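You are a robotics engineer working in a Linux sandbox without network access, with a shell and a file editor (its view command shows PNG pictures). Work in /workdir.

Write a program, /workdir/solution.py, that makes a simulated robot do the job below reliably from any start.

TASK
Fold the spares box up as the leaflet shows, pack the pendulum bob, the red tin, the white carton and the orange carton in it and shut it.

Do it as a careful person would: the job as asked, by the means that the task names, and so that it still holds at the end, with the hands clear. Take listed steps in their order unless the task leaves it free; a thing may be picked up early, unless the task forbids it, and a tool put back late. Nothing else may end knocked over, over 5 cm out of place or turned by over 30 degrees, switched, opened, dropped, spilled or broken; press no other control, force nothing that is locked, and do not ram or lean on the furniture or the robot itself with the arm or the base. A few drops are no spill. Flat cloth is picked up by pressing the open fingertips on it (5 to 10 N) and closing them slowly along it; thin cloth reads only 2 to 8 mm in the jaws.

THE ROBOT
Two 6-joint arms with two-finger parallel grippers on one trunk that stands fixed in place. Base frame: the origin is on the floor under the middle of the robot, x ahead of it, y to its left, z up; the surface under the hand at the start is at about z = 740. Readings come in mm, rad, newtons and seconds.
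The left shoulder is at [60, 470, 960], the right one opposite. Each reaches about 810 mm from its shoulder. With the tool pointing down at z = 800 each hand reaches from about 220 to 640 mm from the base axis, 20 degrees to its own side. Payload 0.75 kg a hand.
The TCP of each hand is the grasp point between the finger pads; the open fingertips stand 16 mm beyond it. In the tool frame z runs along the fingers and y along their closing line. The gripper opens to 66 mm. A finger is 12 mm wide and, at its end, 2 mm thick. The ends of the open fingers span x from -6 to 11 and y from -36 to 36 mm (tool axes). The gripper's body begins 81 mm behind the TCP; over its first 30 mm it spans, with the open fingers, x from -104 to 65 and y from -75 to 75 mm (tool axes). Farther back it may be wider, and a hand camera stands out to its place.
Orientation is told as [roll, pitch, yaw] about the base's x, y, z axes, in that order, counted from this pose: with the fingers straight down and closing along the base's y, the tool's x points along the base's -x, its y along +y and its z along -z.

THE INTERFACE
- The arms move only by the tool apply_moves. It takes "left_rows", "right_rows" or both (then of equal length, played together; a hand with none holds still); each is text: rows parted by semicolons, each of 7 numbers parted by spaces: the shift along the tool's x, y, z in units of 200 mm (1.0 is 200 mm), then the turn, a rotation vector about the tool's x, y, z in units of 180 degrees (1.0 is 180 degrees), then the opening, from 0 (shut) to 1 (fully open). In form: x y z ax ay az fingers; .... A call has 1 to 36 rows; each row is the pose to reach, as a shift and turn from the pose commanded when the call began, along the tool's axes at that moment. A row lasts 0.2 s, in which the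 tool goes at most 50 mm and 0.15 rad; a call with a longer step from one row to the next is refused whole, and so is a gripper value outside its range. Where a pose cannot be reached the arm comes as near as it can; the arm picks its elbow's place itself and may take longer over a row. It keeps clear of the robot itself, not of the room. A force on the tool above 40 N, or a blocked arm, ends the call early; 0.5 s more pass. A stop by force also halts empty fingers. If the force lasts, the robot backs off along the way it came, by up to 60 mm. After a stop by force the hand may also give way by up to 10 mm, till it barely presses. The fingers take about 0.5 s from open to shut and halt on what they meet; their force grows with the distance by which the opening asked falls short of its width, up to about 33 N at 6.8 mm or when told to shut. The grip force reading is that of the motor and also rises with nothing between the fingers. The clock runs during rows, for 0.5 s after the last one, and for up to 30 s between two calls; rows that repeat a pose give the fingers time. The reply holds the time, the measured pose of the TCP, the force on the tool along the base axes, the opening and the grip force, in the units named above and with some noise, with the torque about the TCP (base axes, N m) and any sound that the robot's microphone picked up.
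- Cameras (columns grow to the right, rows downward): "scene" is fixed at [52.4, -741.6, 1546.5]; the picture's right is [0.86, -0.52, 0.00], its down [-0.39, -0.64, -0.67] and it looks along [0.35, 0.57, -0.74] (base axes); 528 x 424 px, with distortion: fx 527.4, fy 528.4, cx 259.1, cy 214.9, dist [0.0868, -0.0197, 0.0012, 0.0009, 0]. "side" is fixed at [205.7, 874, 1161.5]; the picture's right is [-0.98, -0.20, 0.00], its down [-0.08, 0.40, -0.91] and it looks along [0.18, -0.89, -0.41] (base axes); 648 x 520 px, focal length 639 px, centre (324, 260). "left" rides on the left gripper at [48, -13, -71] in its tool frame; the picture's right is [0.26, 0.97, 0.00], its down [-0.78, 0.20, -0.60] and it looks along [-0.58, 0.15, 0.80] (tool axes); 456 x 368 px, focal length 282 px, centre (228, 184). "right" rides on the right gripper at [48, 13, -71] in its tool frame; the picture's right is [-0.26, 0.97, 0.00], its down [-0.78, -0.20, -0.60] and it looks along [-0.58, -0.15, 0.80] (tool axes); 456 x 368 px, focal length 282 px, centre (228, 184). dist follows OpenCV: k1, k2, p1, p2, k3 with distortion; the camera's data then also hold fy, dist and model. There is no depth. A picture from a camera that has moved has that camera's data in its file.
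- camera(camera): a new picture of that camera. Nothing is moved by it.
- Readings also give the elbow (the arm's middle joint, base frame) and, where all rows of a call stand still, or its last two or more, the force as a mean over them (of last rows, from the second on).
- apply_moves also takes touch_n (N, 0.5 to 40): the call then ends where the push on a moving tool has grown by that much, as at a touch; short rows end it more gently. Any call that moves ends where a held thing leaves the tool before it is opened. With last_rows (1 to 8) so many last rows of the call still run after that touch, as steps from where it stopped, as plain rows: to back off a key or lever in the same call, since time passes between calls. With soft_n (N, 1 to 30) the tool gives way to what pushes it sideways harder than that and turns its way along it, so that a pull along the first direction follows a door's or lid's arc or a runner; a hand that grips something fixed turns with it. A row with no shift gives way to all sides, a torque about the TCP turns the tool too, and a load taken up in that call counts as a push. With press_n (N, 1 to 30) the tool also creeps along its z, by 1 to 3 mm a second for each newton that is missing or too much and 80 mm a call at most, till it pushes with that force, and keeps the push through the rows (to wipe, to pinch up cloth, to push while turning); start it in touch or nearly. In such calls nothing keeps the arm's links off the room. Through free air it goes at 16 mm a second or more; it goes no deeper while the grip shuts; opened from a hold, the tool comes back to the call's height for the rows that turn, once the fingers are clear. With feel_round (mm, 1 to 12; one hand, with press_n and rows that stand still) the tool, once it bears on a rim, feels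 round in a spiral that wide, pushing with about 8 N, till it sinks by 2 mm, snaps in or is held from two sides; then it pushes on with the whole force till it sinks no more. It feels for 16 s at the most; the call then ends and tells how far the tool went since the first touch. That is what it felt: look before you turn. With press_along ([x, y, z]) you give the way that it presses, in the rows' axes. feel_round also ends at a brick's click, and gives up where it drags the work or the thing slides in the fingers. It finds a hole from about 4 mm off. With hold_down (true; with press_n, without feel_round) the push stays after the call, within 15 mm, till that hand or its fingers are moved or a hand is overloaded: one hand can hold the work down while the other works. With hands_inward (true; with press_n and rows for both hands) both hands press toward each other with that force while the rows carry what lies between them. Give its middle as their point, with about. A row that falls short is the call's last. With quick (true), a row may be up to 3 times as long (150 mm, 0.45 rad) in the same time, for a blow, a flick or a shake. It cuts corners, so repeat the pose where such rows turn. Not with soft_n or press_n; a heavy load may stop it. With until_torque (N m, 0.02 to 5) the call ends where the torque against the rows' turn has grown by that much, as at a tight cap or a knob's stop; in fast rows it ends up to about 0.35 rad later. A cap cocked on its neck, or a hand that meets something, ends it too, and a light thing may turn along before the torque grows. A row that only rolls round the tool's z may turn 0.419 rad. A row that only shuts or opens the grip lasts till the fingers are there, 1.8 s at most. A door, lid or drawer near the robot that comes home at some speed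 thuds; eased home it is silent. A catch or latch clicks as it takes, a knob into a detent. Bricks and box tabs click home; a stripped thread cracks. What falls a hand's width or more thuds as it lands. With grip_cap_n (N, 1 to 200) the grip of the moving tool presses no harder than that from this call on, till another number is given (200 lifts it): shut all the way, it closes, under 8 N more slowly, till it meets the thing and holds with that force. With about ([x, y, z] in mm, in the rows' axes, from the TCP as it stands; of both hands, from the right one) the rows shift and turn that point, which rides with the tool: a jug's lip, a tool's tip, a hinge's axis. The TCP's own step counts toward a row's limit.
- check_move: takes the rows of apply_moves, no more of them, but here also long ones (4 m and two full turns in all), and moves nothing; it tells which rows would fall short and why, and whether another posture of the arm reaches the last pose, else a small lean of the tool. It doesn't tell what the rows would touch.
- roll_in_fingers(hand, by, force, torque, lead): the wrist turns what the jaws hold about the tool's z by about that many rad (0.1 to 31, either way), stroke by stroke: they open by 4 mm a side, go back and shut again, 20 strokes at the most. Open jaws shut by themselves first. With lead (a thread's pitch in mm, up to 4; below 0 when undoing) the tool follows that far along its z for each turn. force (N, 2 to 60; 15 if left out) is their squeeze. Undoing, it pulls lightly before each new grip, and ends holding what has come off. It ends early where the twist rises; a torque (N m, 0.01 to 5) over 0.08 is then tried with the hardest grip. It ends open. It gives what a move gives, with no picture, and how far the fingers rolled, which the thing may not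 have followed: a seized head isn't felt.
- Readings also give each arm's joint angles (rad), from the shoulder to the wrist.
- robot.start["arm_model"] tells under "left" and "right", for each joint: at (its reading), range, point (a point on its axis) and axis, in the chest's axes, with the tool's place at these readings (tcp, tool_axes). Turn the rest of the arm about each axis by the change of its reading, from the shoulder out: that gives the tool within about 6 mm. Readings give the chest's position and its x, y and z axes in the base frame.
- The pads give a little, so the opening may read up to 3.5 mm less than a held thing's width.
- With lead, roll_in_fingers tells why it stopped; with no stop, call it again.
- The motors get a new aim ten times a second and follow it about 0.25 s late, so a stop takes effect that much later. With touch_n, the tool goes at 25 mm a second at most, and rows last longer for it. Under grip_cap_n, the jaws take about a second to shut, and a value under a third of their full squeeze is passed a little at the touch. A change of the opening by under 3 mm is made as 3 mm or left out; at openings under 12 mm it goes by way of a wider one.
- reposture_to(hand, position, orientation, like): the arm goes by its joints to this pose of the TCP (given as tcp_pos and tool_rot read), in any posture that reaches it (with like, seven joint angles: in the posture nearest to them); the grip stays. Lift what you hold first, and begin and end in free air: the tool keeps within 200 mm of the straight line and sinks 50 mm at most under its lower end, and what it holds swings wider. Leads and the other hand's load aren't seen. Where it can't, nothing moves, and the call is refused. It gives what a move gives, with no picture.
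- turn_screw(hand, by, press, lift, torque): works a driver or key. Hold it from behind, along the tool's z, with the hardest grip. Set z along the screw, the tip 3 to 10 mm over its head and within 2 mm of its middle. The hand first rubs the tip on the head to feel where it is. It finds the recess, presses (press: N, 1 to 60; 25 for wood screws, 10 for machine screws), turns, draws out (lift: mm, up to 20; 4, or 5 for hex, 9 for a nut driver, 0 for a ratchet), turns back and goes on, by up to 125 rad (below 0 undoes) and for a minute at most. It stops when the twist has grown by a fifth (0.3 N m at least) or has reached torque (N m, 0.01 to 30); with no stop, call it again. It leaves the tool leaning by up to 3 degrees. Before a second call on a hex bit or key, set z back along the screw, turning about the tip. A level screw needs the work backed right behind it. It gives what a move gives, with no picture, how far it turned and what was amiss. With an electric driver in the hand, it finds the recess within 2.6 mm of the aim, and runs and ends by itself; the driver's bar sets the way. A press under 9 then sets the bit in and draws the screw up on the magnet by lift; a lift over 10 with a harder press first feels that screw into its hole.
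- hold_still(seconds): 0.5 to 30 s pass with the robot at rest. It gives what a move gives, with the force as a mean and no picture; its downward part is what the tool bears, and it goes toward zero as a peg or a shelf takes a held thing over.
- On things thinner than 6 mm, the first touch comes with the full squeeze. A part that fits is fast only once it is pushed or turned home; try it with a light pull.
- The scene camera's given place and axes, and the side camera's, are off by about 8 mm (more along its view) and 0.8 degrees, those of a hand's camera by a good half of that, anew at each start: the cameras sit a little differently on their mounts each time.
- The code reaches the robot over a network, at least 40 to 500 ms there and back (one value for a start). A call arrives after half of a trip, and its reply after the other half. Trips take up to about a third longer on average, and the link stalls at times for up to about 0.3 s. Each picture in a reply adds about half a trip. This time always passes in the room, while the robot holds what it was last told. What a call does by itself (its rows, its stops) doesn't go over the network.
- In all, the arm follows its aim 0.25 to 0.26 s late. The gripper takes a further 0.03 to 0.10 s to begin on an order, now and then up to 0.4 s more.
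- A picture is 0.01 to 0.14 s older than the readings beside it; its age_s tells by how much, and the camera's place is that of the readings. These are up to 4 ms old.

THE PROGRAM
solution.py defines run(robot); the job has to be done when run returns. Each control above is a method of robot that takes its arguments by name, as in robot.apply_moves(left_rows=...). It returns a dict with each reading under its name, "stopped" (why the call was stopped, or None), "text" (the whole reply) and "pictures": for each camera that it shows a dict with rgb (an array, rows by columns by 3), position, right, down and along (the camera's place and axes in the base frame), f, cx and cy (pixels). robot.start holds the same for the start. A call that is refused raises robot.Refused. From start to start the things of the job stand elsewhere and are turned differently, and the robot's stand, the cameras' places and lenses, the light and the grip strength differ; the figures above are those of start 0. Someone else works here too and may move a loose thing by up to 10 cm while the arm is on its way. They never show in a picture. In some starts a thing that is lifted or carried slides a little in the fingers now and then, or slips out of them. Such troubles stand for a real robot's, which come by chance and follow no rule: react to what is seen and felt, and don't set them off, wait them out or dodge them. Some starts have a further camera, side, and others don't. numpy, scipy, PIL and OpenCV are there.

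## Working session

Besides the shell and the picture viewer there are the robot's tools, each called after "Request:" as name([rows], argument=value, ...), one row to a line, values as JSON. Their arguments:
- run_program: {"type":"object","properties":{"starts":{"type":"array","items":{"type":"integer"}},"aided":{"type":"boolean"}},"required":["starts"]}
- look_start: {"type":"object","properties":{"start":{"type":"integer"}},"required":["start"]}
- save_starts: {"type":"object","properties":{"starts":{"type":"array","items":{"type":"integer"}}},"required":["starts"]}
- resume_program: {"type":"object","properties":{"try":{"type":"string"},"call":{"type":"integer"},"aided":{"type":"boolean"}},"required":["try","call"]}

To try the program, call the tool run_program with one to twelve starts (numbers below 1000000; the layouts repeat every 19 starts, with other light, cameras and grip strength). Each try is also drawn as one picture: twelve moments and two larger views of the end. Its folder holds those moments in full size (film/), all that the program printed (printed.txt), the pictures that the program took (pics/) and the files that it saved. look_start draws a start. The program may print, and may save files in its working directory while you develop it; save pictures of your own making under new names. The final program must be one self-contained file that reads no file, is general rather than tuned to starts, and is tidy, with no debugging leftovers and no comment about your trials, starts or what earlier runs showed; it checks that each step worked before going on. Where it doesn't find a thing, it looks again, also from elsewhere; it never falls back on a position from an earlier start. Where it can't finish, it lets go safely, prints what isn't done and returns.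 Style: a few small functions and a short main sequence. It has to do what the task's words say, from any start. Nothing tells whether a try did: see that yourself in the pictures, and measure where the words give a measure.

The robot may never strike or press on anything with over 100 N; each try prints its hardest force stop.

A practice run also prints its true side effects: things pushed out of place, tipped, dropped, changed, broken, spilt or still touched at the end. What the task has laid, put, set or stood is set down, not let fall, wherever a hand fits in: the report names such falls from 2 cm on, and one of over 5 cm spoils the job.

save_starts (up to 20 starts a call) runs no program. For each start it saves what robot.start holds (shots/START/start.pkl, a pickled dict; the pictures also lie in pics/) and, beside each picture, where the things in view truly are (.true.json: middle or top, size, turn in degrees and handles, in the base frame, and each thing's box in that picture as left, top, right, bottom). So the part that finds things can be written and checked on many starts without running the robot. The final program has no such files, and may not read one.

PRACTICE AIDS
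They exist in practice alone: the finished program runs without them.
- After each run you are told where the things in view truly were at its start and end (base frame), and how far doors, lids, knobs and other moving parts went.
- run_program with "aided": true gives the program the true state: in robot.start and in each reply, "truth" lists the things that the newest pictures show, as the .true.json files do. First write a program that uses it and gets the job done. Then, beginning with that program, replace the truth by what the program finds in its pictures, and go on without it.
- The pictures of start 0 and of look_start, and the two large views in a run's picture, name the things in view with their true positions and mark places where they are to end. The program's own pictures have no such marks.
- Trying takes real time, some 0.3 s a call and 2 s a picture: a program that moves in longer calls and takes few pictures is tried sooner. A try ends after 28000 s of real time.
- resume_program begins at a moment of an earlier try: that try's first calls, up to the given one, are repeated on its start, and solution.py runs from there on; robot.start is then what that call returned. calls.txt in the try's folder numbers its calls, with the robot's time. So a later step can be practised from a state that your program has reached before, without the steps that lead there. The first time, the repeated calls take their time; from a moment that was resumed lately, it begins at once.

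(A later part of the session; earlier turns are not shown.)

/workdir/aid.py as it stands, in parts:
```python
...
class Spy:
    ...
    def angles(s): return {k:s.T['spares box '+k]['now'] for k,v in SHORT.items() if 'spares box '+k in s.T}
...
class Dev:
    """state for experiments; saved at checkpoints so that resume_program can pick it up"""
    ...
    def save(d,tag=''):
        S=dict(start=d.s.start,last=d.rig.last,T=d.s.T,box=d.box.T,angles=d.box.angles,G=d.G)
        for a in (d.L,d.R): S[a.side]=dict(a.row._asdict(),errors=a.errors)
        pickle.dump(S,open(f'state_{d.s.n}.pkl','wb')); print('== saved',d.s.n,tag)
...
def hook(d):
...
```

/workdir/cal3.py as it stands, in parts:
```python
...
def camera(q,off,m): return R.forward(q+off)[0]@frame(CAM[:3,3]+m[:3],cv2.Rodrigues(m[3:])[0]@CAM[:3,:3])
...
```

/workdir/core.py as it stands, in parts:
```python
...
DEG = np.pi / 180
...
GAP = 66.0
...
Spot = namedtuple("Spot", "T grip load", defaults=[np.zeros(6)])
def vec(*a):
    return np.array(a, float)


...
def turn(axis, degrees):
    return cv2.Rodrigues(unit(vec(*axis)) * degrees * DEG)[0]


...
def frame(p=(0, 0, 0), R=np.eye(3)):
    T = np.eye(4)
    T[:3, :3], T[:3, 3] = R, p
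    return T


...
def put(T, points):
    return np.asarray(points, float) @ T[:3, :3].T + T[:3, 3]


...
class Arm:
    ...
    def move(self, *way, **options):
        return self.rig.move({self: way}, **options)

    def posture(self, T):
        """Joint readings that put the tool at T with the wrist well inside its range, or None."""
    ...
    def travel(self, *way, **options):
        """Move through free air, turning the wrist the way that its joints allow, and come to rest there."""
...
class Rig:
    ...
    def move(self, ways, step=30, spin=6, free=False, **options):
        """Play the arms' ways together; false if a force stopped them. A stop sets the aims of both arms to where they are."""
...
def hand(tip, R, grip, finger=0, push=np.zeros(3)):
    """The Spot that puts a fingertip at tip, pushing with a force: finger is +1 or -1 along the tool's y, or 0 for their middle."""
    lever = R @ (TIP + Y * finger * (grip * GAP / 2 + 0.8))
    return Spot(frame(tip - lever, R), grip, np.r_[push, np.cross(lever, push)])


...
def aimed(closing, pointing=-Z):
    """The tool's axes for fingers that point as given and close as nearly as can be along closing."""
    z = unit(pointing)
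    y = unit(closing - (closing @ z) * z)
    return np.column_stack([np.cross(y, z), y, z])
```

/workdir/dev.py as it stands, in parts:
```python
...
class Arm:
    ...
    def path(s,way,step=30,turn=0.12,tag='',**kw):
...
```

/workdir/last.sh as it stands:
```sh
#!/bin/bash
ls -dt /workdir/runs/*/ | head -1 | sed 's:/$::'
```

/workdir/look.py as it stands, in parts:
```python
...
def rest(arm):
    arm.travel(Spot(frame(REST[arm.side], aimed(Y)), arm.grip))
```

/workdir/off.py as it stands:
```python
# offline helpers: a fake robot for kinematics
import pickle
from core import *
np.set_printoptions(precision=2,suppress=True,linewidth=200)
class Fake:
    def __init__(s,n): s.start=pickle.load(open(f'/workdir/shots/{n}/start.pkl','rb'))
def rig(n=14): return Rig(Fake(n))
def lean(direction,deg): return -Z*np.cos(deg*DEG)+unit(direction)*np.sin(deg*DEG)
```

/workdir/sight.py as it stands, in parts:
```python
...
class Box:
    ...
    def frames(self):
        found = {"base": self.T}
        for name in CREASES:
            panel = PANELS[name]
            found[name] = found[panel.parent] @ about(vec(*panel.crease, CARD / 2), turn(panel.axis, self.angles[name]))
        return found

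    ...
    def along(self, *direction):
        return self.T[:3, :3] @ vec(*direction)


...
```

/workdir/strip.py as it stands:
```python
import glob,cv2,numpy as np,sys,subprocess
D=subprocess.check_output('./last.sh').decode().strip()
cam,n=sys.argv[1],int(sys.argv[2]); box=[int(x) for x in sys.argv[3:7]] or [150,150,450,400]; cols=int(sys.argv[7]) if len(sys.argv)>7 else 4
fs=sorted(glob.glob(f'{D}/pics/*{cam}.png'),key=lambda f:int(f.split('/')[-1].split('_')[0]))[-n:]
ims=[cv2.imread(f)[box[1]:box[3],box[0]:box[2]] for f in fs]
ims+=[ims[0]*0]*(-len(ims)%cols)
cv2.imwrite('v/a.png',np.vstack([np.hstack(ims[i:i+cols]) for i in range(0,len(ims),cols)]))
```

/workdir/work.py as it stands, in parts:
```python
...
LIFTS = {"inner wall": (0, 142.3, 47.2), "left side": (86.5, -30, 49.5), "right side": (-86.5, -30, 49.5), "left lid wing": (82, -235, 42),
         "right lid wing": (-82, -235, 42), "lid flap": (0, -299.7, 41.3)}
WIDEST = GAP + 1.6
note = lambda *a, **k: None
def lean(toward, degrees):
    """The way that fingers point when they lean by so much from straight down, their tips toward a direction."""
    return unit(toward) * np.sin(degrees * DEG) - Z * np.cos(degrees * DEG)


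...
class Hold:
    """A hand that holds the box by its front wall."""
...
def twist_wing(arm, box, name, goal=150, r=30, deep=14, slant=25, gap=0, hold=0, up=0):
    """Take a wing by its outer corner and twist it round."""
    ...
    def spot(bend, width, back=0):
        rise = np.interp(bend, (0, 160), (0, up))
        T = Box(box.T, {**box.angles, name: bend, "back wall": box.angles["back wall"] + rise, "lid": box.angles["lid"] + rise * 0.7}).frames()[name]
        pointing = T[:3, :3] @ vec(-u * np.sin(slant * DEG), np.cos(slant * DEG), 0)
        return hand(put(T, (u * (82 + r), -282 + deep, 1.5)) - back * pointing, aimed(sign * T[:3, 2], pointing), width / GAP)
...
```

```bash
cd /workdir; cat $(./last.sh)/log.txt; python3 strip.py scene 20 100 0 420 300 5
```

```text
465 hold grip [ -58.5 -272.8  175.7] [ -60.1 -310.5  174.8] [ 4 -9  8] [ 7  3 -2] g 36.2 0.1 box 387 -101 3 | B=26.7 LID=9.7 
1 [[-0.0, 0.9, 1.1, 0.7, 1.7, -0.4], [0.2, 0.6, 1.4, 0.4, 1.3, -1.0], [0.4, 0.2, 1.8, 0.1, 0.8, -1.6]]
468 LW grip [ 114.  -238.6  105.6] [ 114.  -240.7  102.8] [ 3 -7  7] [20 -3  0] g 1.9 32.5 box 387 -101 3 | B=25.9 LID=10.8 
470 LW bent [ 110.9 -227.4  119.6] [ 112.1 -229.5  117.1] [ 2 -6  8] [16  0 -3] g 1.9 33.1 box 386 -101 3 | B=26.4 LID=13.2 LW=19.1 
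472 LW bent [ 101.7 -210.2  136.3] [ 104.3 -211.9  134.7] [ 2 -5  7] [17  0  0] g 1.9 33.0 box 386 -101 3 | B=27.4 LID=16.6 LW=47.0 
474 LW bent [  87.6 -196.3  147.3] [  91.  -196.9  146.7] [ 2 -5  8] [15  3  0] g 1.9 33.4 box 387 -101 3 | B=28.7 LID=19.8 LW=75.1 
476 LW bent [  73.  -184.9  154.6] [  76.4 -184.3  155.2] [ 2 -4  7] [12  4  2] g 1.9 33.0 box 387 -101 3 | B=32.0 LID=21.1 LW=103.1 
478 LW bent [  59.7 -180.2  156.3] [  62.3 -178.2  157.6] [ 0 -4  8] [11  4  0] g 1.9 32.3 box 387 -101 3 | B~32.0 LID=23.0 LW=131.4 
480 LW bent [  54.6 -183.2  155.4] [  56.1 -180.1  157.1] [ 1 -3  8] [12  6 -2] g 2.2 32.9 box 388 -101 4 | B=39.4 LID=20.1 LW=154.6 FL=-14.3 
482 LW open [  70.2 -187.5  152.7] [  95.6 -188.2  152.4] [ 2 -3  6] [-11  -2   0] g 23.8 0.2 box 388 -101 3 | B=30.5 LID=11.7 LW=80.8 FL=-1.3 
484 LW off [  70.6 -201.9  199.2] [  96.  -202.6  198.7] [ 0 -2  8] [ 0  0 -6] g 23.8 0.1 box 388 -101 3 | B=30.5 LID=11.7 LW=80.8 FL=-1.3 
== saved 484 
1 [[-0.0, -0.1, 2.9, 1.7, 0.7, -1.4], [0.3, -0.3, 2.6, 0.7, 0.5, 0.8], [0.3, 0.0, 2.2, 0.5, 1.0, 1.8]]
487 RW grip [-112.1 -225.7  117.8] [-112.1 -228.1  115.2] [ 1 -1  6] [-6  0  0] g 1.9 32.5 box 388 -101 3 | B=30.6 LID=12.2 LW~80.8 FL=-1.3 
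489 RW bent [-110.4 -219.1  123.8] [-111.6 -221.3  121.4] [ 2 -2  7] [-2 -4 -4] g 1.9 32.6 box 388 -101 3 | B=28.7 LID=14.2 LW~80.8 RW=19.3 FL=-1.3 
491 RW bent [-102.5 -211.3  132.1] [-105.1 -212.9  130.4] [ 0 -3  7] [-9 -2 -1] g 1.9 33.1 box 387 -101 3 | B=29.4 LID=13.2 LW~80.8 RW=46.9 FL=-1.3 
493 RW bent [ -88.5 -207.8  136.7] [ -91.9 -208.4  136.1] [ 2 -2  7] [-8 -3 -2] g 1.9 32.9 box 387 -101 3 | B~29.4 LID=14.0 LW=80.8 RW=74.7 FL=-1.3 
495 RW bent [ -73.8 -207.8  136.2] [ -77.2 -207.2  136.8] [ 0 -2  7] [-9 -1 -1] g 1.9 33.0 box 387 -101 3 | B~29.4 LID=13.8 LW=80.8 RW=102.5 FL=-1.3 
497 RW bent [ -61.7 -212.4  130.3] [ -64.3 -210.9  132.1] [ 1 -1  8] [-10   0  -1] g 1.9 32.9 box 387 -101 3 | B~29.4 LID=14.0 LW=80.8 RW=130.6 FL=-1.3 
499 RW bent [ -54.8 -222.6  119.8] [ -56.4 -220.2  122.6] [0 1 8] [-10  -2   0] g 2.4 33.5 box 387 -100 3 | B=29.1 LID=10.7 LW=80.8 RW=152.2 FL=-18.3 
501 RW open [ -72.9 -207.4  134.9] [ -98.3 -208.1  134.4] [1 0 8] [ 9  2 -2] g 23.8 0.1 box 387 -100 3 | B~29.1 LID=11.7 LW=80.8 RW=80.3 FL=-5.8 
503 RW off [ -72.2 -226.2  181.2] [ -97.6 -227.   180.7] [0 1 8] [ 0  1 -7] g 23.8 0.0 box 387 -100 3 | B=28.0 LID=11.7 LW~80.8 RW=80.3 FL=-5.8 
== saved 503 
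```

View /workdir/v/a.png

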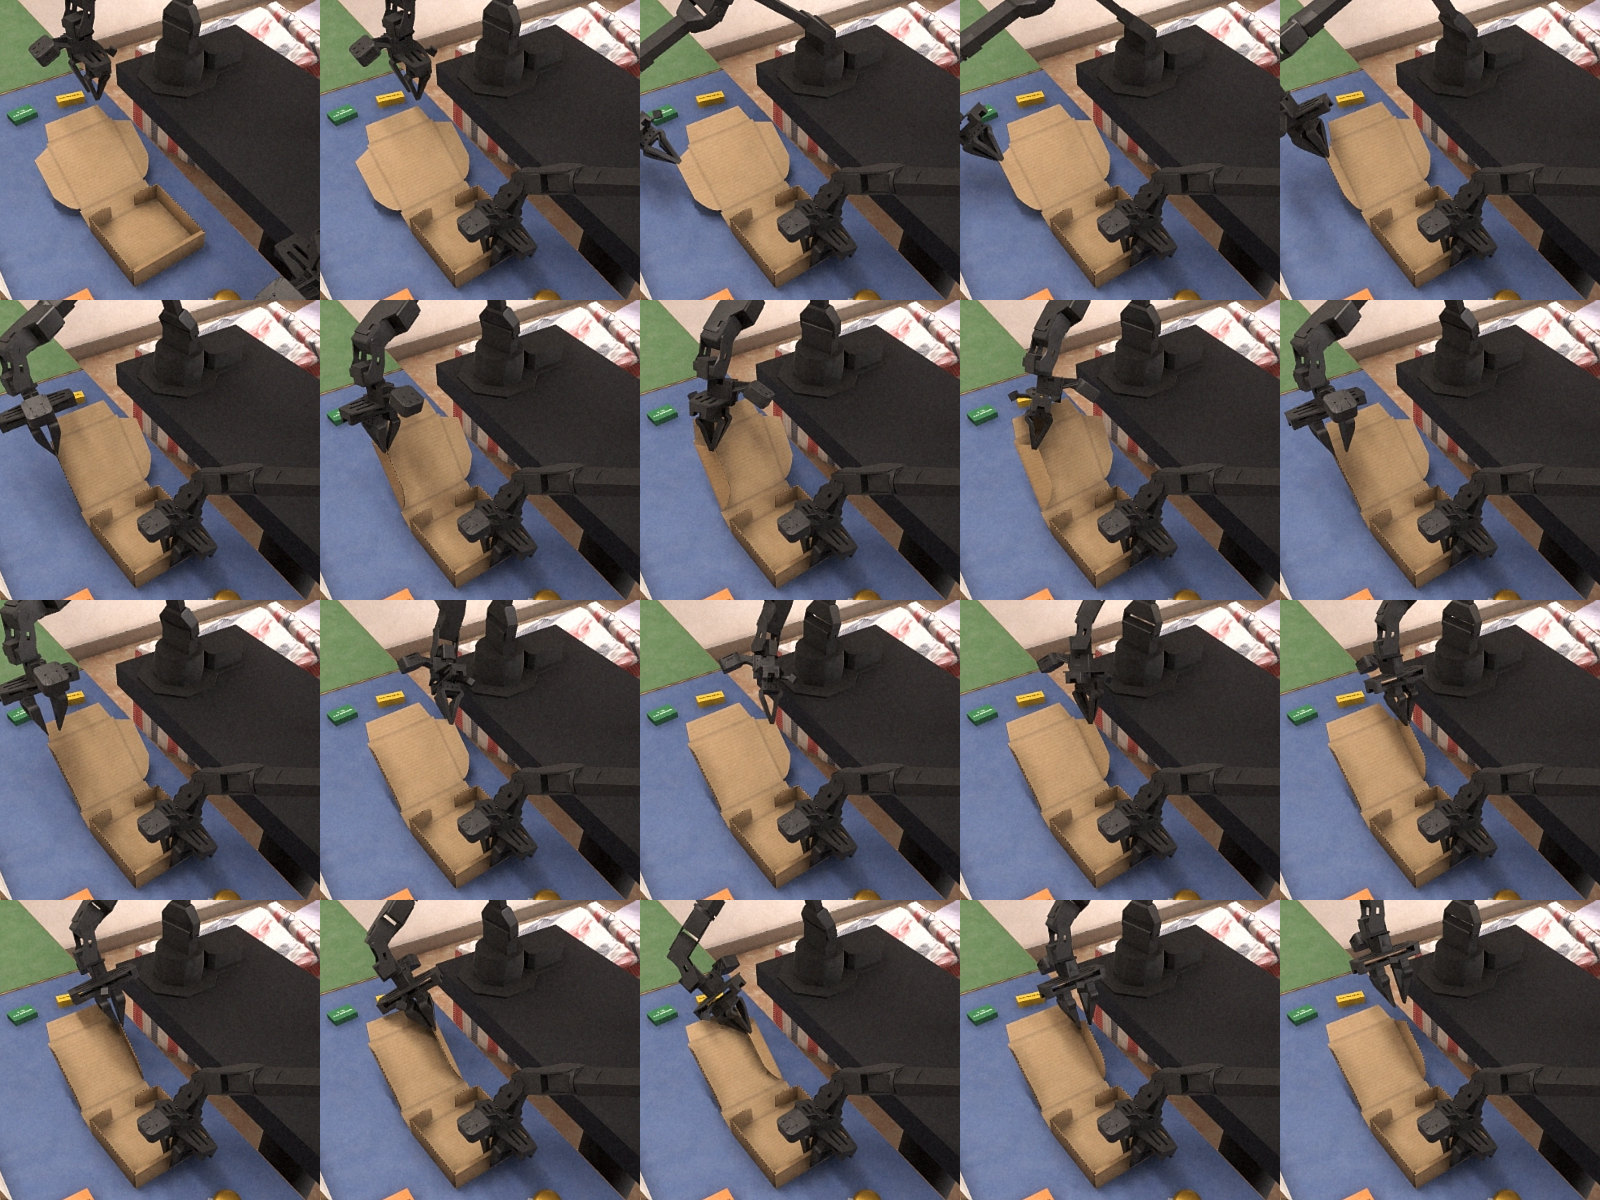

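```bash
cd /workdir
python3 - <<'E'
import sys; sys.path.insert(0,'/workdir')
from off import *
import work
from work import *
r=rig(14); R=r.right
for y in (-105,-50):
  box=Box(frame((387,y,740),turn(Z,3)),{'back wall':27,'lid':10})
  for B,LID in ((28,11),(18,2),(10,-3)):
    box.angles.update({'back wall':B,'lid':LID})
    for slant in (0,30,45,60):
      for sign in (1,-1):
        o=''
        for bend in range(0,161,20):
            T = Box(box.T, {**box.angles, 'lid flap': bend}).frames()['lid flap']
            pointing = T[:3, :3] @ vec(np.sin(slant * DEG), np.cos(slant * DEG), 0)
            s=hand(put(T, (10, -341+16, 1.5)), aimed(sign * T[:3, 2], pointing), 0)
            q=R.posture(s.T); o+=' --      ' if q is None else '%4.1f/%3.1f '%(q[5],q[4])
        if o.count('--')<5: print(y,B,LID,slant,sign,o)
E
```

```text
-105 28 11 0 1 -0.7/1.3 -0.4/1.1  0.0/1.1  0.4/1.2  0.7/1.4  0.8/1.6  0.9/1.8  1.0/2.1  --      
-105 28 11 0 -1  --       --       --      -2.7/1.1 -2.4/1.3 -2.3/1.6 -2.2/1.8 -2.2/2.0  --      
-105 28 11 30 1 -1.2/0.9 -0.9/0.6  0.1/0.4  0.9/0.6  1.1/0.9  1.2/1.2  1.2/1.5  1.1/1.7  1.0/1.9 
-105 28 11 45 1 -1.7/0.9 -1.7/0.4  --       1.7/0.5  1.6/0.8  1.5/1.1  1.3/1.4  1.2/1.6  1.1/1.8 
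-105 28 11 60 1 -2.1/1.1  --       --       2.4/0.7  2.0/0.9  1.8/1.1  1.6/1.3  1.4/1.5  1.2/1.7 
-105 18 2 0 1 -1.1/1.5 -0.9/1.2 -0.6/1.0 -0.1/0.9  0.4/1.0  0.7/1.2  0.9/1.4  1.0/1.7  1.1/2.0 
-105 18 2 0 -1  --       --       --       --      -2.7/1.0 -2.4/1.2 -2.2/1.4 -2.1/1.7 -2.1/2.0 
-105 18 2 30 1 -1.5/1.3 -1.5/0.9 -1.3/0.5  --       1.2/0.4  1.3/0.8  1.4/1.1  1.3/1.4  1.3/1.7 
-105 18 2 45 1 -1.8/1.3 -1.9/1.0 -2.1/0.6  --       2.3/0.5  1.9/0.8  1.7/1.1  1.5/1.3  1.4/1.6 
-105 18 2 60 1 -2.0/1.5 -2.2/1.3  --       --       2.8/0.9  2.4/1.0  2.1/1.2  1.8/1.4  1.6/1.6 
-105 10 -3 0 1 -1.2/1.6 -1.1/1.4 -0.9/1.1 -0.5/0.8  0.0/0.8  0.6/0.9  0.9/1.2  1.0/1.4  1.1/1.7 
-105 10 -3 30 1 -1.6/1.5 -1.6/1.2 -1.6/0.8 -1.7/0.4  --       1.6/0.5  1.5/0.8  1.5/1.2  1.4/1.5 
-105 10 -3 45 1 -1.8/1.5 -1.9/1.2 -2.1/1.0 -2.5/0.7  --       2.4/0.6  2.0/0.9  1.8/1.2  1.6/1.4 
-105 10 -3 60 1 -1.9/1.7 -2.2/1.5 -2.4/1.3  --       --       2.8/1.1  2.4/1.2  2.1/1.3  1.8/1.5 
-50 28 11 0 1 -0.7/1.2 -0.3/1.0  0.2/1.0  0.5/1.2  0.7/1.4  0.9/1.7  0.9/2.0  --       --      
-50 28 11 30 1 -1.2/0.8 -0.8/0.4  0.5/0.4  1.1/0.7  1.2/1.0  1.1/1.3  1.1/1.6  1.0/1.8  0.9/2.0 
-50 28 11 30 -1  --       --      -2.6/0.3 -2.1/0.7 -2.0/1.0 -2.0/1.3 -2.0/1.6  --       --      
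-50 28 11 45 1 -1.7/0.8 -2.0/0.3  --       1.7/0.6  1.5/0.9  1.4/1.2  1.3/1.4  1.1/1.7  1.0/1.8 
-50 28 11 60 1  --       --       --       2.3/0.8  2.0/1.0  1.7/1.2  1.5/1.4  1.3/1.6  1.1/1.7 
-50 18 2 0 1 -1.1/1.4 -0.8/1.1 -0.5/0.9  0.1/0.9  0.5/1.0  0.8/1.3  0.9/1.6  1.0/1.8  1.0/2.1 
-50 18 2 0 -1  --       --       --       --      -2.6/1.0 -2.3/1.3 -2.2/1.5 -2.2/1.8 -2.2/2.1 
-50 18 2 30 1 -1.6/1.2 -1.5/0.9 -1.3/0.4  --       1.3/0.5  1.3/0.9  1.3/1.2  1.2/1.5  1.1/1.7 
-50 18 2 45 1 -1.8/1.3 -2.0/1.0 -2.2/0.6  --       2.1/0.5  1.8/0.9  1.6/1.1  1.4/1.4  1.3/1.6 
-50 18 2 60 1 -2.0/1.6  --       --       --       2.7/0.9  2.2/1.0  1.9/1.2  1.7/1.4  1.4/1.6 
-50 10 -3 0 1 -1.2/1.6 -1.1/1.3 -0.8/1.0 -0.4/0.8  0.2/0.8  0.7/1.0  0.9/1.3  1.0/1.6  1.0/1.9 
-50 10 -3 30 1 -1.6/1.5 -1.7/1.1 -1.7/0.8 -1.7/0.3  --       1.5/0.6  1.5/0.9  1.4/1.2  1.3/1.5 
-50 10 -3 45 1 -1.8/1.6 -2.0/1.3 -2.2/1.0  --       --       2.3/0.7  1.9/0.9  1.7/1.2  1.5/1.5 
-50 10 -3 60 1 -1.9/1.8 -2.1/1.6  --       --       --       2.7/1.0  2.3/1.1  2.0/1.3  1.7/1.4 
```

```bash
cd /workdir; cat >> work.py <<'E'


def tilt_flap(arm, box, goal=135, down=15, hold=0):
    """Take the flap by its edge and tip it over."""
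    name = "lid flap"

    def spot(bend, width, back=0):
        sink = np.interp(bend, (40, 130), (0, down))
        T = Box(box.T, {**box.angles, name: bend, "back wall": box.angles["back wall"] - 0.55 * sink, "lid": box.angles["lid"] - 0.45 * sink}).frames()[name]
        return hand(put(T, (0, -325 - back, 1.5)), aimed(T[:3, 2], T[:3, 1]), width / GAP)
    start = box.angles[name]
    way = [spot(bend, 0) for bend in np.linspace(start, goal, 20)]
    arm.travel(spot(start, 40, 50)._replace(T=frame(Z * 40) @ spot(start, 40, 50).T), spot(start, 40, 50))
    arm.move(spot(start, 40), *[spot(start, 0)] * 4, step=14)
    note(name, "grip")
    for k in range(0, 20, 4):
        arm.move(*way[k:k + 4], spin=7.5)
        note(name, f"bent")
    if hold:
        arm.rig.robot.hold_still(seconds=hold)
    arm.move(*[spot(bend, 0) for bend in np.linspace(goal - 7, 72, 10)], *[spot(72, 30)] * 2, spin=7.5)
    note(name, "open")
    arm.move(spot(72, 30, 50), free=True)
    note(name, "off")


def clamp_flap(arm, box, hold=0):
    """Push the raised flap over between the open fingers and shut them on it and the lid."""
    name, T = "lid flap", box.frames()["lid"]

    def spot(v, width, push=0):
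        return hand(put(T, (0, v, -2)), aimed(T[:3, 2], T[:3, 1]), width / GAP, -1, T[:3, 1] * push)
    arm.travel(spot(-345, 34)._replace(T=frame(Z * 50) @ spot(-345, 34).T), spot(-345, 34))
    for v, push in ((-310, 0), (-295, 4), (-280, 6), (-265, 5)):
        arm.move(spot(v, 34, push), step=5)
        note(name, v)
    for width in (24, 14, 0):
        arm.move(*[spot(-265, width)] * 3)
        note(name, width)
    if hold:
        arm.rig.robot.hold_still(seconds=hold)
    arm.move(spot(-265, 20), spot(-265, 40), spot(-275, 55), spot(-330, 55), step=10)
    note(name, "off")
E
cat > solution.py <<'E'
import sys; sys.path.insert(0,'/workdir')
from aid import *
from work import *
import work
@guard
def run(s):
    d=Dev(s,('069_start14',461)); R,L=d.R,d.L; hook(d); s.hide=('RF','LF','RS','LS','F','T','I','RB','LB'); n=work.note
    d.cam='scene'; d.arm=R
    d.box=Box(d.G@s.box(),s.angles())
    h=Hold(L,d.box,aside=20); L.move(h.spot(push=(0,0,-8))); n('hold','grip')
    work.note=lambda a,b: n(a,b) if b!='bent' or s.n%12==0 else None
    d.box=Box(d.G@s.box(),s.angles())
    twist_wing(R,d.box,'left lid wing',165,up=15,hold=30,r=32,slant=30)
    d.box=Box(d.G@s.box(),s.angles())
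    twist_wing(R,d.box,'right lid wing',165,hold=30,r=32,slant=20); d.save()
    work.note=n
    d.box=Box(d.G@s.box(),s.angles())
    tilt_flap(R,d.box); d.save()
    d.box=Box(d.G@s.box(),s.angles())
    clamp_flap(R,d.box); d.save()
E
```

```text
(no output)
```

Request:
resume_program(try="069_start14", call=461, aided=true)

```text
start 14: the program ran to its end; ended at 823 s after 4 calls; force stops 0; side effects: wp front is still touched; wp inner is still touched; picture: runs/071_start14/film.png
truly, at the start (base frame, mm): spares box middle [365.0, -130.0, 741.0], turned 171.0 degrees; pendulum bob middle [343.0, 99.0, 749.0], turned -134.0 degrees; spares box inside top [365.0, -131.0, 743.0], turned 171.0 degrees; red tin middle [439.0, 160.0, 749.0], turned 12.0 degrees; white carton middle [322.0, 244.0, 749.0], turned 73.0 degrees; orange carton middle [583.0, -30.0, 750.0], turned -1.0 degrees; spares box right side middle [255.0, -112.0, 741.0], turned to 0.0 degrees (shut 90.0, open 0.0); spares box back wall middle [348.0, -240.0, 741.0], turned to -0.0 degrees (shut 90.0, open 0.0); spares box front wall middle [382.0, -20.0, 741.0], turned to -0.0 degrees (shut 90.0, open 0.0); spares box right back ear middle [238.0, -222.0, 741.0], turned to 0.0 degrees (shut 90.0, open 0.0); spares box left side middle [475.0, -147.0, 741.0], turned to 0.0 degrees (shut 90.0, open 0.0); spares box right front ear middle [273.0, -1.0, 741.0], turned to -0.0 degrees (shut 90.0, open 0.0); spares box wall top middle [387.0, 8.0, 741.0], turned to -0.0 degrees (shut 90.0, open 0.0); spares box left back ear middle [458.0, -256.0, 741.0], turned to 0.0 degrees (shut 90.0, open 0.0); spares box inner wall middle [391.0, 35.0, 741.0], turned to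 0.0 degrees (shut 90.0, open 0.0); spares box left front ear middle [492.0, -36.0, 741.0], turned to -0.0 degrees (shut 90.0, open 0.0)
truly, at the end (base frame, mm): spares box middle [387.0, -102.0, 741.0], turned -177.0 degrees; pendulum bob middle [343.0, 110.0, 749.0], turned -132.0 degrees; spares box inside top [387.0, -104.0, 743.0], turned -177.0 degrees; red tin middle [439.0, 160.0, 749.0], turned 12.0 degrees; white carton middle [322.0, 244.0, 749.0], turned 73.0 degrees; orange carton middle [583.0, -30.0, 750.0], turned -1.0 degrees; spares box front wall middle [383.0, -15.0, 766.0], turned to 89.6 degrees (shut 90.0, open 0.0); spares box wall top middle [383.0, -19.0, 791.0], turned to 81.8 degrees (shut 90.0, open 0.0); spares box lid flap middle [402.0, -379.0, 873.0], turned to 0.4 degrees (shut 90.0, open 0.0); spares box right side middle [300.0, -106.0, 766.0], turned to 88.8 degrees (shut 90.0, open 0.0); spares box left side middle [474.0, -97.0, 766.0], turned to 88.8 degrees (shut 90.0, open 0.0); spares box right lid wing middle [297.0, -305.0, 814.0], turned to 0.6 degrees (shut 90.0, open 0.0); spares box lid middle [397.0, -298.0, 812.0], turned to 9.7 degrees (shut 90.0, open 0.0); spares box right back ear middle [332.0, -192.0, 767.0], turned to 82.0 degrees (shut 90.0, open 0.0); spares box left back ear middle [451.0, -186.0, 767.0], turned to 82.2 degrees (shut 90.0, open 0.0); spares box back wall middle [393.0, -210.0, 753.0], turned to 26.8 degrees (shut 90.0, open 0.0)
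truly, parts that move: spares box right side turns from 90 (shut) to 0 (open) degrees: 0 at the start, 0 to 88.8 on the way, 88.8 at the end; spares box back wall turns from 90 (shut) to 0 (open) degrees: -0 at the start, -0 to 27.1 on the way, 26.8 at the end; spares box front wall turns from 90 (shut) to 0 (open) degrees: -0 at the start, -0 to 89.6 on the way, 89.6 at the end; spares box right back ear turns from 90 (shut) to 0 (open) degrees: 0 at the start, 0 to 82.1 on the way, 82 at the end; spares box left side turns from 90 (shut) to 0 (open) degrees: 0 at the start, 0 to 88.9 on the way, 88.8 at the end; spares box right front ear turns from 90 (shut) to 0 (open) degrees: -0 at the start, -0 to -0 on the way, -0 at the end; spares box wall top turns from 90 (shut) to 0 (open) degrees: -0 at the start, -0 to 81.8 on the way, 81.8 at the end; spares box left back ear turns from 90 (shut) to 0 (open) degrees: 0 at the start, 0 to 82.4 on the way, 82.2 at the end
```

```bash
cd /workdir; cat $(./last.sh)/log.txt; python3 strip.py scene 15 100 0 420 300 5
```

```text
465 hold grip [ -58.5 -272.8  175.7] [ -60.1 -310.5  174.8] [ 3 -8  9] [ 7  3 -2] g 36.2 0.1 box 387 -102 3 | B=26.8 LID=9.7 
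1 [[0.0, 1.0, 1.0, 0.7, 1.8, -0.3], [0.2, 0.6, 1.3, 0.3, 1.4, -1.0], [0.5, 0.2, 1.8, 0.0, 0.8, -1.5]]
-1 [[0.0, 1.0, 1.0, 0.7, 1.8, 2.8], [0.2, 0.6, 1.3, 0.3, 1.4, 2.2], [0.5, 0.2, 1.8, 0.0, 0.8, 1.6]]
Traceback (most recent call last):
  File "/workdir/aid.py", line 36, in run
    try: f(Spy(robot))
         ~^^^^^^^^^^^^
  File "solution.py", line 13, in run
    twist_wing(R,d.box,'left lid wing',165,up=15,hold=30,r=32,slant=30)
    ~~~~~~~~~~^^^^^^^^^^^^^^^^^^^^^^^^^^^^^^^^^^^^^^^^^^^^^^^^^^^^^^^^^
  File "/workdir/work.py", line 348, in twist_wing
    arm.travel(spot(start, 40, 50)._replace(T=frame(Z * 40) @ spot(start, 40, 50).T), spot(start, 40, 50))
    ~~~~~~~~~~^^^^^^^^^^^^^^^^^^^^^^^^^^^^^^^^^^^^^^^^^^^^^^^^^^^^^^^^^^^^^^^^^^^^^^^^^^^^^^^^^^^^^^^^^^^^
  File "/workdir/core.py", line 198, in travel
    raise Stuck(f"the {self.side} hand cannot reach {spot.T[:3, 3].round()}")
core.Stuck: the right hand cannot reach [ 537. -380.  918.]
```

View /workdir/v/a.png

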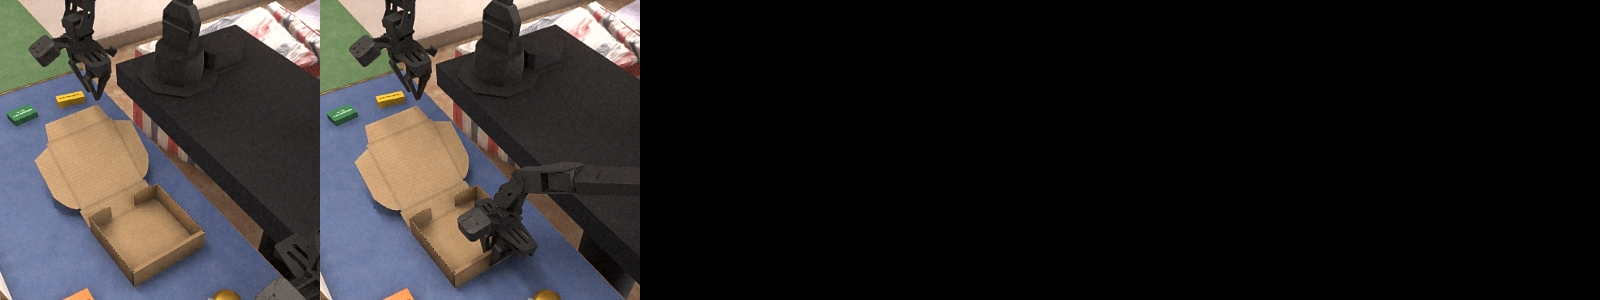

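```bash
cd /workdir; sed -i "s/r=32,slant=30/r=32,slant=15/; s/r=32,slant=20/r=32,slant=20/" solution.py
```

```text
(no output)
```

Request:
resume_program(try="069_start14", call=461, aided=true)

```text
start 14: the program ran to its end; ended at 968 s after 66 calls; force stops 0; side effects: wp front is still touched; wp inner is still touched; picture: runs/072_start14/film.png
truly, at the start (base frame, mm): spares box middle [365.0, -130.0, 741.0], turned 171.0 degrees; pendulum bob middle [343.0, 99.0, 749.0], turned -134.0 degrees; spares box inside top [365.0, -131.0, 743.0], turned 171.0 degrees; red tin middle [439.0, 160.0, 749.0], turned 12.0 degrees; white carton middle [322.0, 244.0, 749.0], turned 73.0 degrees; orange carton middle [583.0, -30.0, 750.0], turned -1.0 degrees; spares box right side middle [255.0, -112.0, 741.0], turned to 0.0 degrees (shut 90.0, open 0.0); spares box back wall middle [348.0, -240.0, 741.0], turned to -0.0 degrees (shut 90.0, open 0.0); spares box front wall middle [382.0, -20.0, 741.0], turned to -0.0 degrees (shut 90.0, open 0.0); spares box right back ear middle [238.0, -222.0, 741.0], turned to 0.0 degrees (shut 90.0, open 0.0); spares box left side middle [475.0, -147.0, 741.0], turned to 0.0 degrees (shut 90.0, open 0.0); spares box right front ear middle [273.0, -1.0, 741.0], turned to -0.0 degrees (shut 90.0, open 0.0); spares box wall top middle [387.0, 8.0, 741.0], turned to -0.0 degrees (shut 90.0, open 0.0); spares box left back ear middle [458.0, -256.0, 741.0], turned to 0.0 degrees (shut 90.0, open 0.0); spares box inner wall middle [391.0, 35.0, 741.0], turned to 0.0 degrees (shut 90.0, open 0.0); spares box left front ear middle [492.0, -36.0, 741.0], turned to -0.0 degrees (shut 90.0, open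 0.0)
truly, at the end (base frame, mm): spares box middle [393.0, -94.0, 741.0], turned -177.0 degrees; pendulum bob middle [343.0, 110.0, 749.0], turned -132.0 degrees; red tin middle [439.0, 160.0, 749.0], turned 12.0 degrees; white carton middle [322.0, 244.0, 749.0], turned 73.0 degrees; orange carton middle [583.0, -30.0, 750.0], turned -1.0 degrees; spares box front wall middle [388.0, -8.0, 766.0], turned to 90.3 degrees (shut 90.0, open 0.0); spares box inner wall middle [388.0, -14.0, 767.0], turned to 97.7 degrees (shut 90.0, open 0.0); spares box wall top middle [388.0, -12.0, 791.0], turned to 82.8 degrees (shut 90.0, open 0.0); spares box lid flap middle [410.0, -368.0, 851.0], turned to 68.1 degrees (shut 90.0, open 0.0); spares box left front ear middle [446.0, -8.0, 767.0], turned to 89.8 degrees (shut 90.0, open 0.0); spares box right side middle [306.0, -100.0, 766.0], turned to 88.9 degrees (shut 90.0, open 0.0); spares box left side middle [480.0, -89.0, 766.0], turned to 88.9 degrees (shut 90.0, open 0.0); spares box lid middle [406.0, -300.0, 791.0], turned to 18.1 degrees (shut 90.0, open 0.0); spares box left lid wing middle [487.0, -288.0, 809.0], turned to 91.2 degrees (shut 90.0, open 0.0); spares box right lid wing middle [323.0, -298.0, 809.0], turned to 90.4 degrees (shut 90.0, open 0.0); spares box left back ear middle [458.0, -177.0, 766.0], turned to 82.3 degrees (shut 90.0, open 0.0)
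truly, parts that move: spares box right side turns from 90 (shut) to 0 (open) degrees: 0 at the start, 0 to 88.9 on the way, 88.9 at the end; spares box back wall turns from 90 (shut) to 0 (open) degrees: -0 at the start, -0.1 to 42.9 on the way, 11.2 at the end; spares box front wall turns from 90 (shut) to 0 (open) degrees: -0 at the start, -0 to 90.4 on the way, 90.3 at the end; spares box right back ear turns from 90 (shut) to 0 (open) degrees: 0 at the start, 0 to 85.3 on the way, 77 at the end; spares box left side turns from 90 (shut) to 0 (open) degrees: 0 at the start, 0 to 88.9 on the way, 88.9 at the end; spares box right front ear turns from 90 (shut) to 0 (open) degrees: -0 at the start, -0 to -0 on the way, -0 at the end; spares box wall top turns from 90 (shut) to 0 (open) degrees: -0 at the start, -0 to 82.8 on the way, 82.8 at the end; spares box left back ear turns from 90 (shut) to 0 (open) degrees: 0 at the start, 0 to 85.3 on the way, 82.3 at the end
```

```bash
cd /workdir; cat $(./last.sh)/log.txt; python3 strip.py scene 15 100 0 420 300 5
```

```text
465 hold grip [ -58.5 -272.8  175.7] [ -60.1 -310.5  174.8] [-4  9  8] [ 7  3 -2] g 36.2 0.1 box 387 -100 3 | B=26.8 LID=9.8 
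1 [[-0.0, 0.8, 1.4, 0.8, 1.5, -0.5], [0.2, 0.5, 1.5, 0.5, 1.2, -1.1], [0.3, 0.2, 1.8, 0.4, 0.8, -1.9]]
468 LW grip [ 116.6 -238.   106.8] [ 116.6 -240.1  104. ] [-3  5  9] [17 -3  0] g 1.9 32.7 box 387 -100 3 | B=25.9 LID=11.1 
477 LW open [  71.2 -186.2  154.7] [  96.5 -186.9  154.4] [0 1 8] [-12  -2  -2] g 23.8 0.1 box 388 -100 4 | B=30.6 LID=11.8 LW=91.3 FL=-7.6 
479 LW off [  71.8 -207.8  198.1] [  97.2 -208.6  197.8] [-1  1  8] [ 0  0 -8] g 23.8 0.0 box 388 -100 4 | B=30.6 LID=11.8 LW=91.3 FL=-7.6 
1 [[-0.1, -0.1, 2.8, 1.5, 0.7, -1.2], [0.2, -0.2, 2.6, 0.8, 0.6, 0.7], [0.2, 0.1, 2.2, 0.6, 1.0, 1.8]]
482 RW grip [-113.7 -224.4  117.7] [-113.7 -226.8  115.1] [0 0 7] [-8 -3  3] g 1.9 32.6 box 388 -100 4 | B=30.8 LID=12.2 LW=91.3 FL=-7.6 
491 RW open [ -72.6 -204.1  136.7] [ -98.  -204.9  136.2] [0 0 8] [10  2 -2] g 23.8 0.2 box 390 -98 3 | B=30.7 LID=9.8 LW=91.3 RW=90.4 FL=-7.8 
493 RW off [ -72.3 -227.8  181.2] [ -97.7 -228.7  180.7] [1 1 8] [ 0  2 -8] g 23.8 0.2 box 390 -98 3 | B=30.7 LID=9.8 LW=91.3 RW=90.4 FL=-7.8 
== saved 493 
496 FL grip [  -1.  -274.5  146.9] [  -1.  -276.4  143.9] [0 1 8] [ 4 -3  4] g 1.9 33.2 box 390 -98 3 | B=30.5 LID=9.9 LW=91.2 RW=90.4 FL=-7.5 
498 FL bent [  -0.1 -267.3  154.5] [  -0.1 -270.1  152.5] [0 0 7] [ 1  1 -6] g 1.9 33.3 box 390 -99 4 | B=28.9 LID=12.5 LW=91.2 RW=90.4 FL=13.0 
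500 FL bent [  -0.8 -255.8  157. ] [  -0.7 -259.3  156.7] [0 0 6] [-10  -2  -2] g 1.9 32.7 box 390 -99 4 | B=27.0 LID=14.5 LW=91.2 RW=90.4 FL=41.7 
502 FL bent [   0.2 -254.9  141.2] [   0.2 -258.2  142.4] [ 1 -1  8] [-11  -5   0] g 1.9 33.3 box 390 -99 4 | B=22.6 LID=14.2 LW=91.2 RW=90.4 FL=72.1 
504 FL bent [  -0.2 -255.7  119.4] [  -0.1 -258.2  121.9] [1 0 8] [-9 -6  2] g 1.9 32.6 box 390 -99 4 | B=19.2 LID=12.3 LW=91.2 RW=90.4 FL=102.8 
506 FL bent [   0.4 -257.3   96.6] [   0.4 -258.5   99.9] [ 0 -1  6] [-9 -7  4] g 1.9 33.2 box 390 -99 4 | B=16.6 LID=10.6 LW=91.2 RW=90.4 FL=133.0 
508 FL open [  -1.6 -243.3  136.3] [  -1.4 -273.2  145.8] [1 0 7] [10  6 -2] g 29.7 0.0 box 390 -99 4 | B=17.4 LID=10.1 LW=91.2 RW=90.4 FL=68.2 
510 FL off [  -1.  -227.7  183.3] [  -0.6 -257.4  193. ] [1 0 8] [ 1  0 -6] g 29.7 0.1 box 390 -99 4 | B=17.4 LID=10.1 LW=91.2 RW=90.4 FL=68.2 
== saved 510 
513 FL -310 [   0.6 -274.3  125.1] [   0.7 -290.1   94.6] [0 0 7] [ 2 -3  4] g 32.7 0.2 box 390 -99 4 | B=17.9 LID=12.3 LW=91.2 RW=90.4 FL=68.5 
515 FL -295 [  -0.6 -261.3  118.2] [  -0.4 -277.3   87.7] [1 1 8] [ 2 -6  7] g 32.9 0.6 box 390 -99 4 | B=17.9 LID=21.4 LW=91.2 RW=90.4 FL=68.3 
517 FL -280 [   2.4 -253.7  114. ] [   2.5 -269.8   83.2] [-1  1  9] [  3 -12  11] g 33.2 1.5 box 390 -98 4 | LID=44.4 LW=91.2 RW=90.4 FL=68.3 
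519 FL -265 [   7.4 -252.1  111.5] [   7.5 -268.3   80.1] [ 0  2 10] [  1 -19  17] g 33.8 2.7 box 393 -95 5 | LID=43.3 LW=91.2 RW=90.4 FL=68.3 
521 FL 24 [   8.  -261.6   99.2] [   7.9 -273.4   76.5] [ 0  2 12] [-10 -12  14] g 24.0 1.4 box 394 -93 4 | LID=37.8 LW=91.2 RW=90.4 FL=68.3 
523 FL 14 [   8.8 -267.    90.8] [   8.7 -274.4   76.7] [-1  3 12] [ -9 -12  13] g 14.3 0.5 box 394 -93 5 | LID=34.0 LW=91.2 RW=90.4 FL=68.2 
525 FL 0 [   9.2 -275.8   76.6] [   9.2 -276.6   75.1] [-1  3 12] [ -6 -12  11] g 0.0 24.4 box 394 -93 5 | LID=27.9 LW=91.2 RW=90.4 FL=68.2 
527 FL off [  -1.4 -282.   151.5] [  -1.4 -308.4  100.8] [ 0  3 10] [-1  1 -8] g 55.6 0.1 box 393 -94 3 | B=11.2 LID=18.1 LW=91.2 RW=90.4 FL=68.1 
== saved 527 
```

```bash
cd /workdir
cat > solution.py <<'E'
import sys; sys.path.insert(0,'/workdir')
from aid import *
from work import *
import work
@guard
def run(s):
    d=Dev(s,('072_start14',510)); R,L=d.R,d.L; hook(d); s.hide=('RF','LF','RS','LS','F','T','I'); n=work.note
    d.cam='scene'; d.arm=R
    d.box=box=Box(d.G@s.box(),s.angles()); v=box.along(0,1,0); u=box.along(1,0,0)
    def spot(B,LID,clear=0,push=(0,0),at=125):
        T=Box(box.T,{'back wall':B,'lid':LID}).frames()['lid']
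        slant=np.interp(B+LID,(30,90,170),(75,55,30))
        R_=aimed(-u,lean(v,slant)); R_=R_ if R_[2,0]>0 else aimed(u,lean(v,slant))
        return hand(put(T,(0,-135.7-at,-5-clear)),R_,0.3,0,box.along(0,*push))
    B,LID=box.angles['back wall'],box.angles['lid']
    a=spot(B,LID,25,at=230); R.travel(a._replace(T=frame(Z*70)@a.T),a); R.move(spot(B,LID,25)); n('lid','under')
    for way in ((B+10,LID+5),(45,18)),((60,23),(75,28)),((84,35),(88,45)):
        R.move(*[spot(*w,push=(1.5,0)) for w in way],step=12); n('lid',way[-1])
    L.move(*[Spot(L.pose,0.55)]*3,Spot(frame(Z*30)@L.pose,0.55),Spot(frame(Z*70+v*50)@L.pose,0.55),step=15,free=True); n('lid','left off')
    R.move(spot(88,55,push=(2,-1)),step=6); n('lid',55); d.save()
    Rl=aimed(u,lean(turn(Z,20)@-v,52)); Rl=Rl if Rl[2,0]>0 else Rl@turn(Z,180)
    horn=hand(box.at(0,75,57),Rl,0.1,0,-2*v)
    L.travel(horn._replace(T=frame(Z*40+v*50)@horn.T)); L.move(horn,step=10); d.arm=L; n('lid','horn'); d.arm=R
    for LID in (62,68,74,78,82):
        R.move(spot(88,LID,push=(2,-3)),step=4); n('lid',LID)
    L.move(horn._replace(T=frame(Z*20+v*50)@horn.T),step=10,free=True); rest(L); n('lid','horn off'); d.save()
    for LID,p in (86,4),(90,6),(90,10),(90,15):
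        R.move(spot(89,LID,push=(2,-p)),step=4); n('lid',(LID,p))
    d.save()
    R.move(spot(89,90),spot(89,90,10),step=4); n('lid','up')
    R.move(spot(89,90,90),free=True); n('lid','up'); rest(R); s.hold_still(seconds=10); n('lid','later'); s.camera(camera='side'); d.save()
E
```

```text
(no output)
```

Request:
resume_program(try="072_start14", call=510, aided=true)

```text
start 14: the program ran to its end; ended at 1016 s after 45 calls; force stops 2, the hardest at 40 N; side effects: none; picture: runs/073_start14/film.png
truly, at the start (base frame, mm): spares box middle [365.0, -130.0, 741.0], turned 171.0 degrees; pendulum bob middle [343.0, 99.0, 749.0], turned -134.0 degrees; spares box inside top [365.0, -131.0, 743.0], turned 171.0 degrees; red tin middle [439.0, 160.0, 749.0], turned 12.0 degrees; white carton middle [322.0, 244.0, 749.0], turned 73.0 degrees; orange carton middle [583.0, -30.0, 750.0], turned -1.0 degrees; spares box right side middle [255.0, -112.0, 741.0], turned to 0.0 degrees (shut 90.0, open 0.0); spares box back wall middle [348.0, -240.0, 741.0], turned to -0.0 degrees (shut 90.0, open 0.0); spares box front wall middle [382.0, -20.0, 741.0], turned to -0.0 degrees (shut 90.0, open 0.0); spares box right back ear middle [238.0, -222.0, 741.0], turned to 0.0 degrees (shut 90.0, open 0.0); spares box left side middle [475.0, -147.0, 741.0], turned to 0.0 degrees (shut 90.0, open 0.0); spares box right front ear middle [273.0, -1.0, 741.0], turned to -0.0 degrees (shut 90.0, open 0.0); spares box wall top middle [387.0, 8.0, 741.0], turned to -0.0 degrees (shut 90.0, open 0.0); spares box left back ear middle [458.0, -256.0, 741.0], turned to 0.0 degrees (shut 90.0, open 0.0); spares box inner wall middle [391.0, 35.0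, 741.0], turned to 0.0 degrees (shut 90.0, open 0.0); spares box left front ear middle [492.0, -36.0, 741.0], turned to -0.0 degrees (shut 90.0, open 0.0)
truly, at the end (base frame, mm): spares box middle [414.0, 71.0, 741.0], turned -176.0 degrees; pendulum bob middle [336.0, 178.0, 749.0], turned -119.0 degrees; spares box inside top [414.0, 70.0, 743.0], turned -176.0 degrees; red tin middle [438.0, 188.0, 749.0], turned 16.0 degrees; white carton middle [321.0, 247.0, 749.0], turned 73.0 degrees; orange carton middle [583.0, -30.0, 750.0], turned -1.0 degrees; spares box wall top middle [407.0, 155.0, 791.0], turned to 82.6 degrees (shut 90.0, open 0.0); spares box front wall middle [407.0, 158.0, 766.0], turned to 89.5 degrees (shut 90.0, open 0.0); spares box inner wall middle [407.0, 151.0, 767.0], turned to 96.5 degrees (shut 90.0, open 0.0); pendulum spider middle [452.0, 330.0, 765.0], turned -92.0 degrees; spares box right side middle [327.0, 65.0, 766.0], turned to 88.8 degrees (shut 90.0, open 0.0); spares box lid flap middle [431.0, -150.0, 904.0], turned to 62.3 degrees (shut 90.0, open 0.0); spares box left side middle [500.0, 78.0, 766.0], turned to 88.9 degrees (shut 90.0, open 0.0); yellow carton middle [310.0, -635.0, 750.0], turned -10.0 degrees; spares box right lid wing middle [345.0, -104.0, 834.0], turned to 89.5 degrees (shut 90.0, open 0.0); spares box lid middle [428.0, -111.0, 820.0], turned to 37.9 degrees (shut 90.0, open 0.0)
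truly, parts that move: spares box right side turns from 90 (shut) to 0 (open) degrees: 0 at the start, 0 to 88.9 on the way, 88.8 at the end; spares box back wall turns from 90 (shut) to 0 (open) degrees: -0 at the start, -0 to 49.4 on the way, 38.4 at the end; spares box front wall turns from 90 (shut) to 0 (open) degrees: -0 at the start, -0 to 90.5 on the way, 89.5 at the end; spares box right back ear turns from 90 (shut) to 0 (open) degrees: 0 at the start, 0 to 101 on the way, 84.5 at the end; spares box left side turns from 90 (shut) to 0 (open) degrees: 0 at the start, 0 to 88.9 on the way, 88.9 at the end; spares box right front ear turns from 90 (shut) to 0 (open) degrees: -0 at the start, -0 to -0 on the way, -0 at the end; spares box wall top turns from 90 (shut) to 0 (open) degrees: -0 at the start, -0 to 82.9 on the way, 82.6 at the end; spares box left back ear turns from 90 (shut) to 0 (open) degrees: 0 at the start, 0 to 99.7 on the way, 84.6 at the end
```

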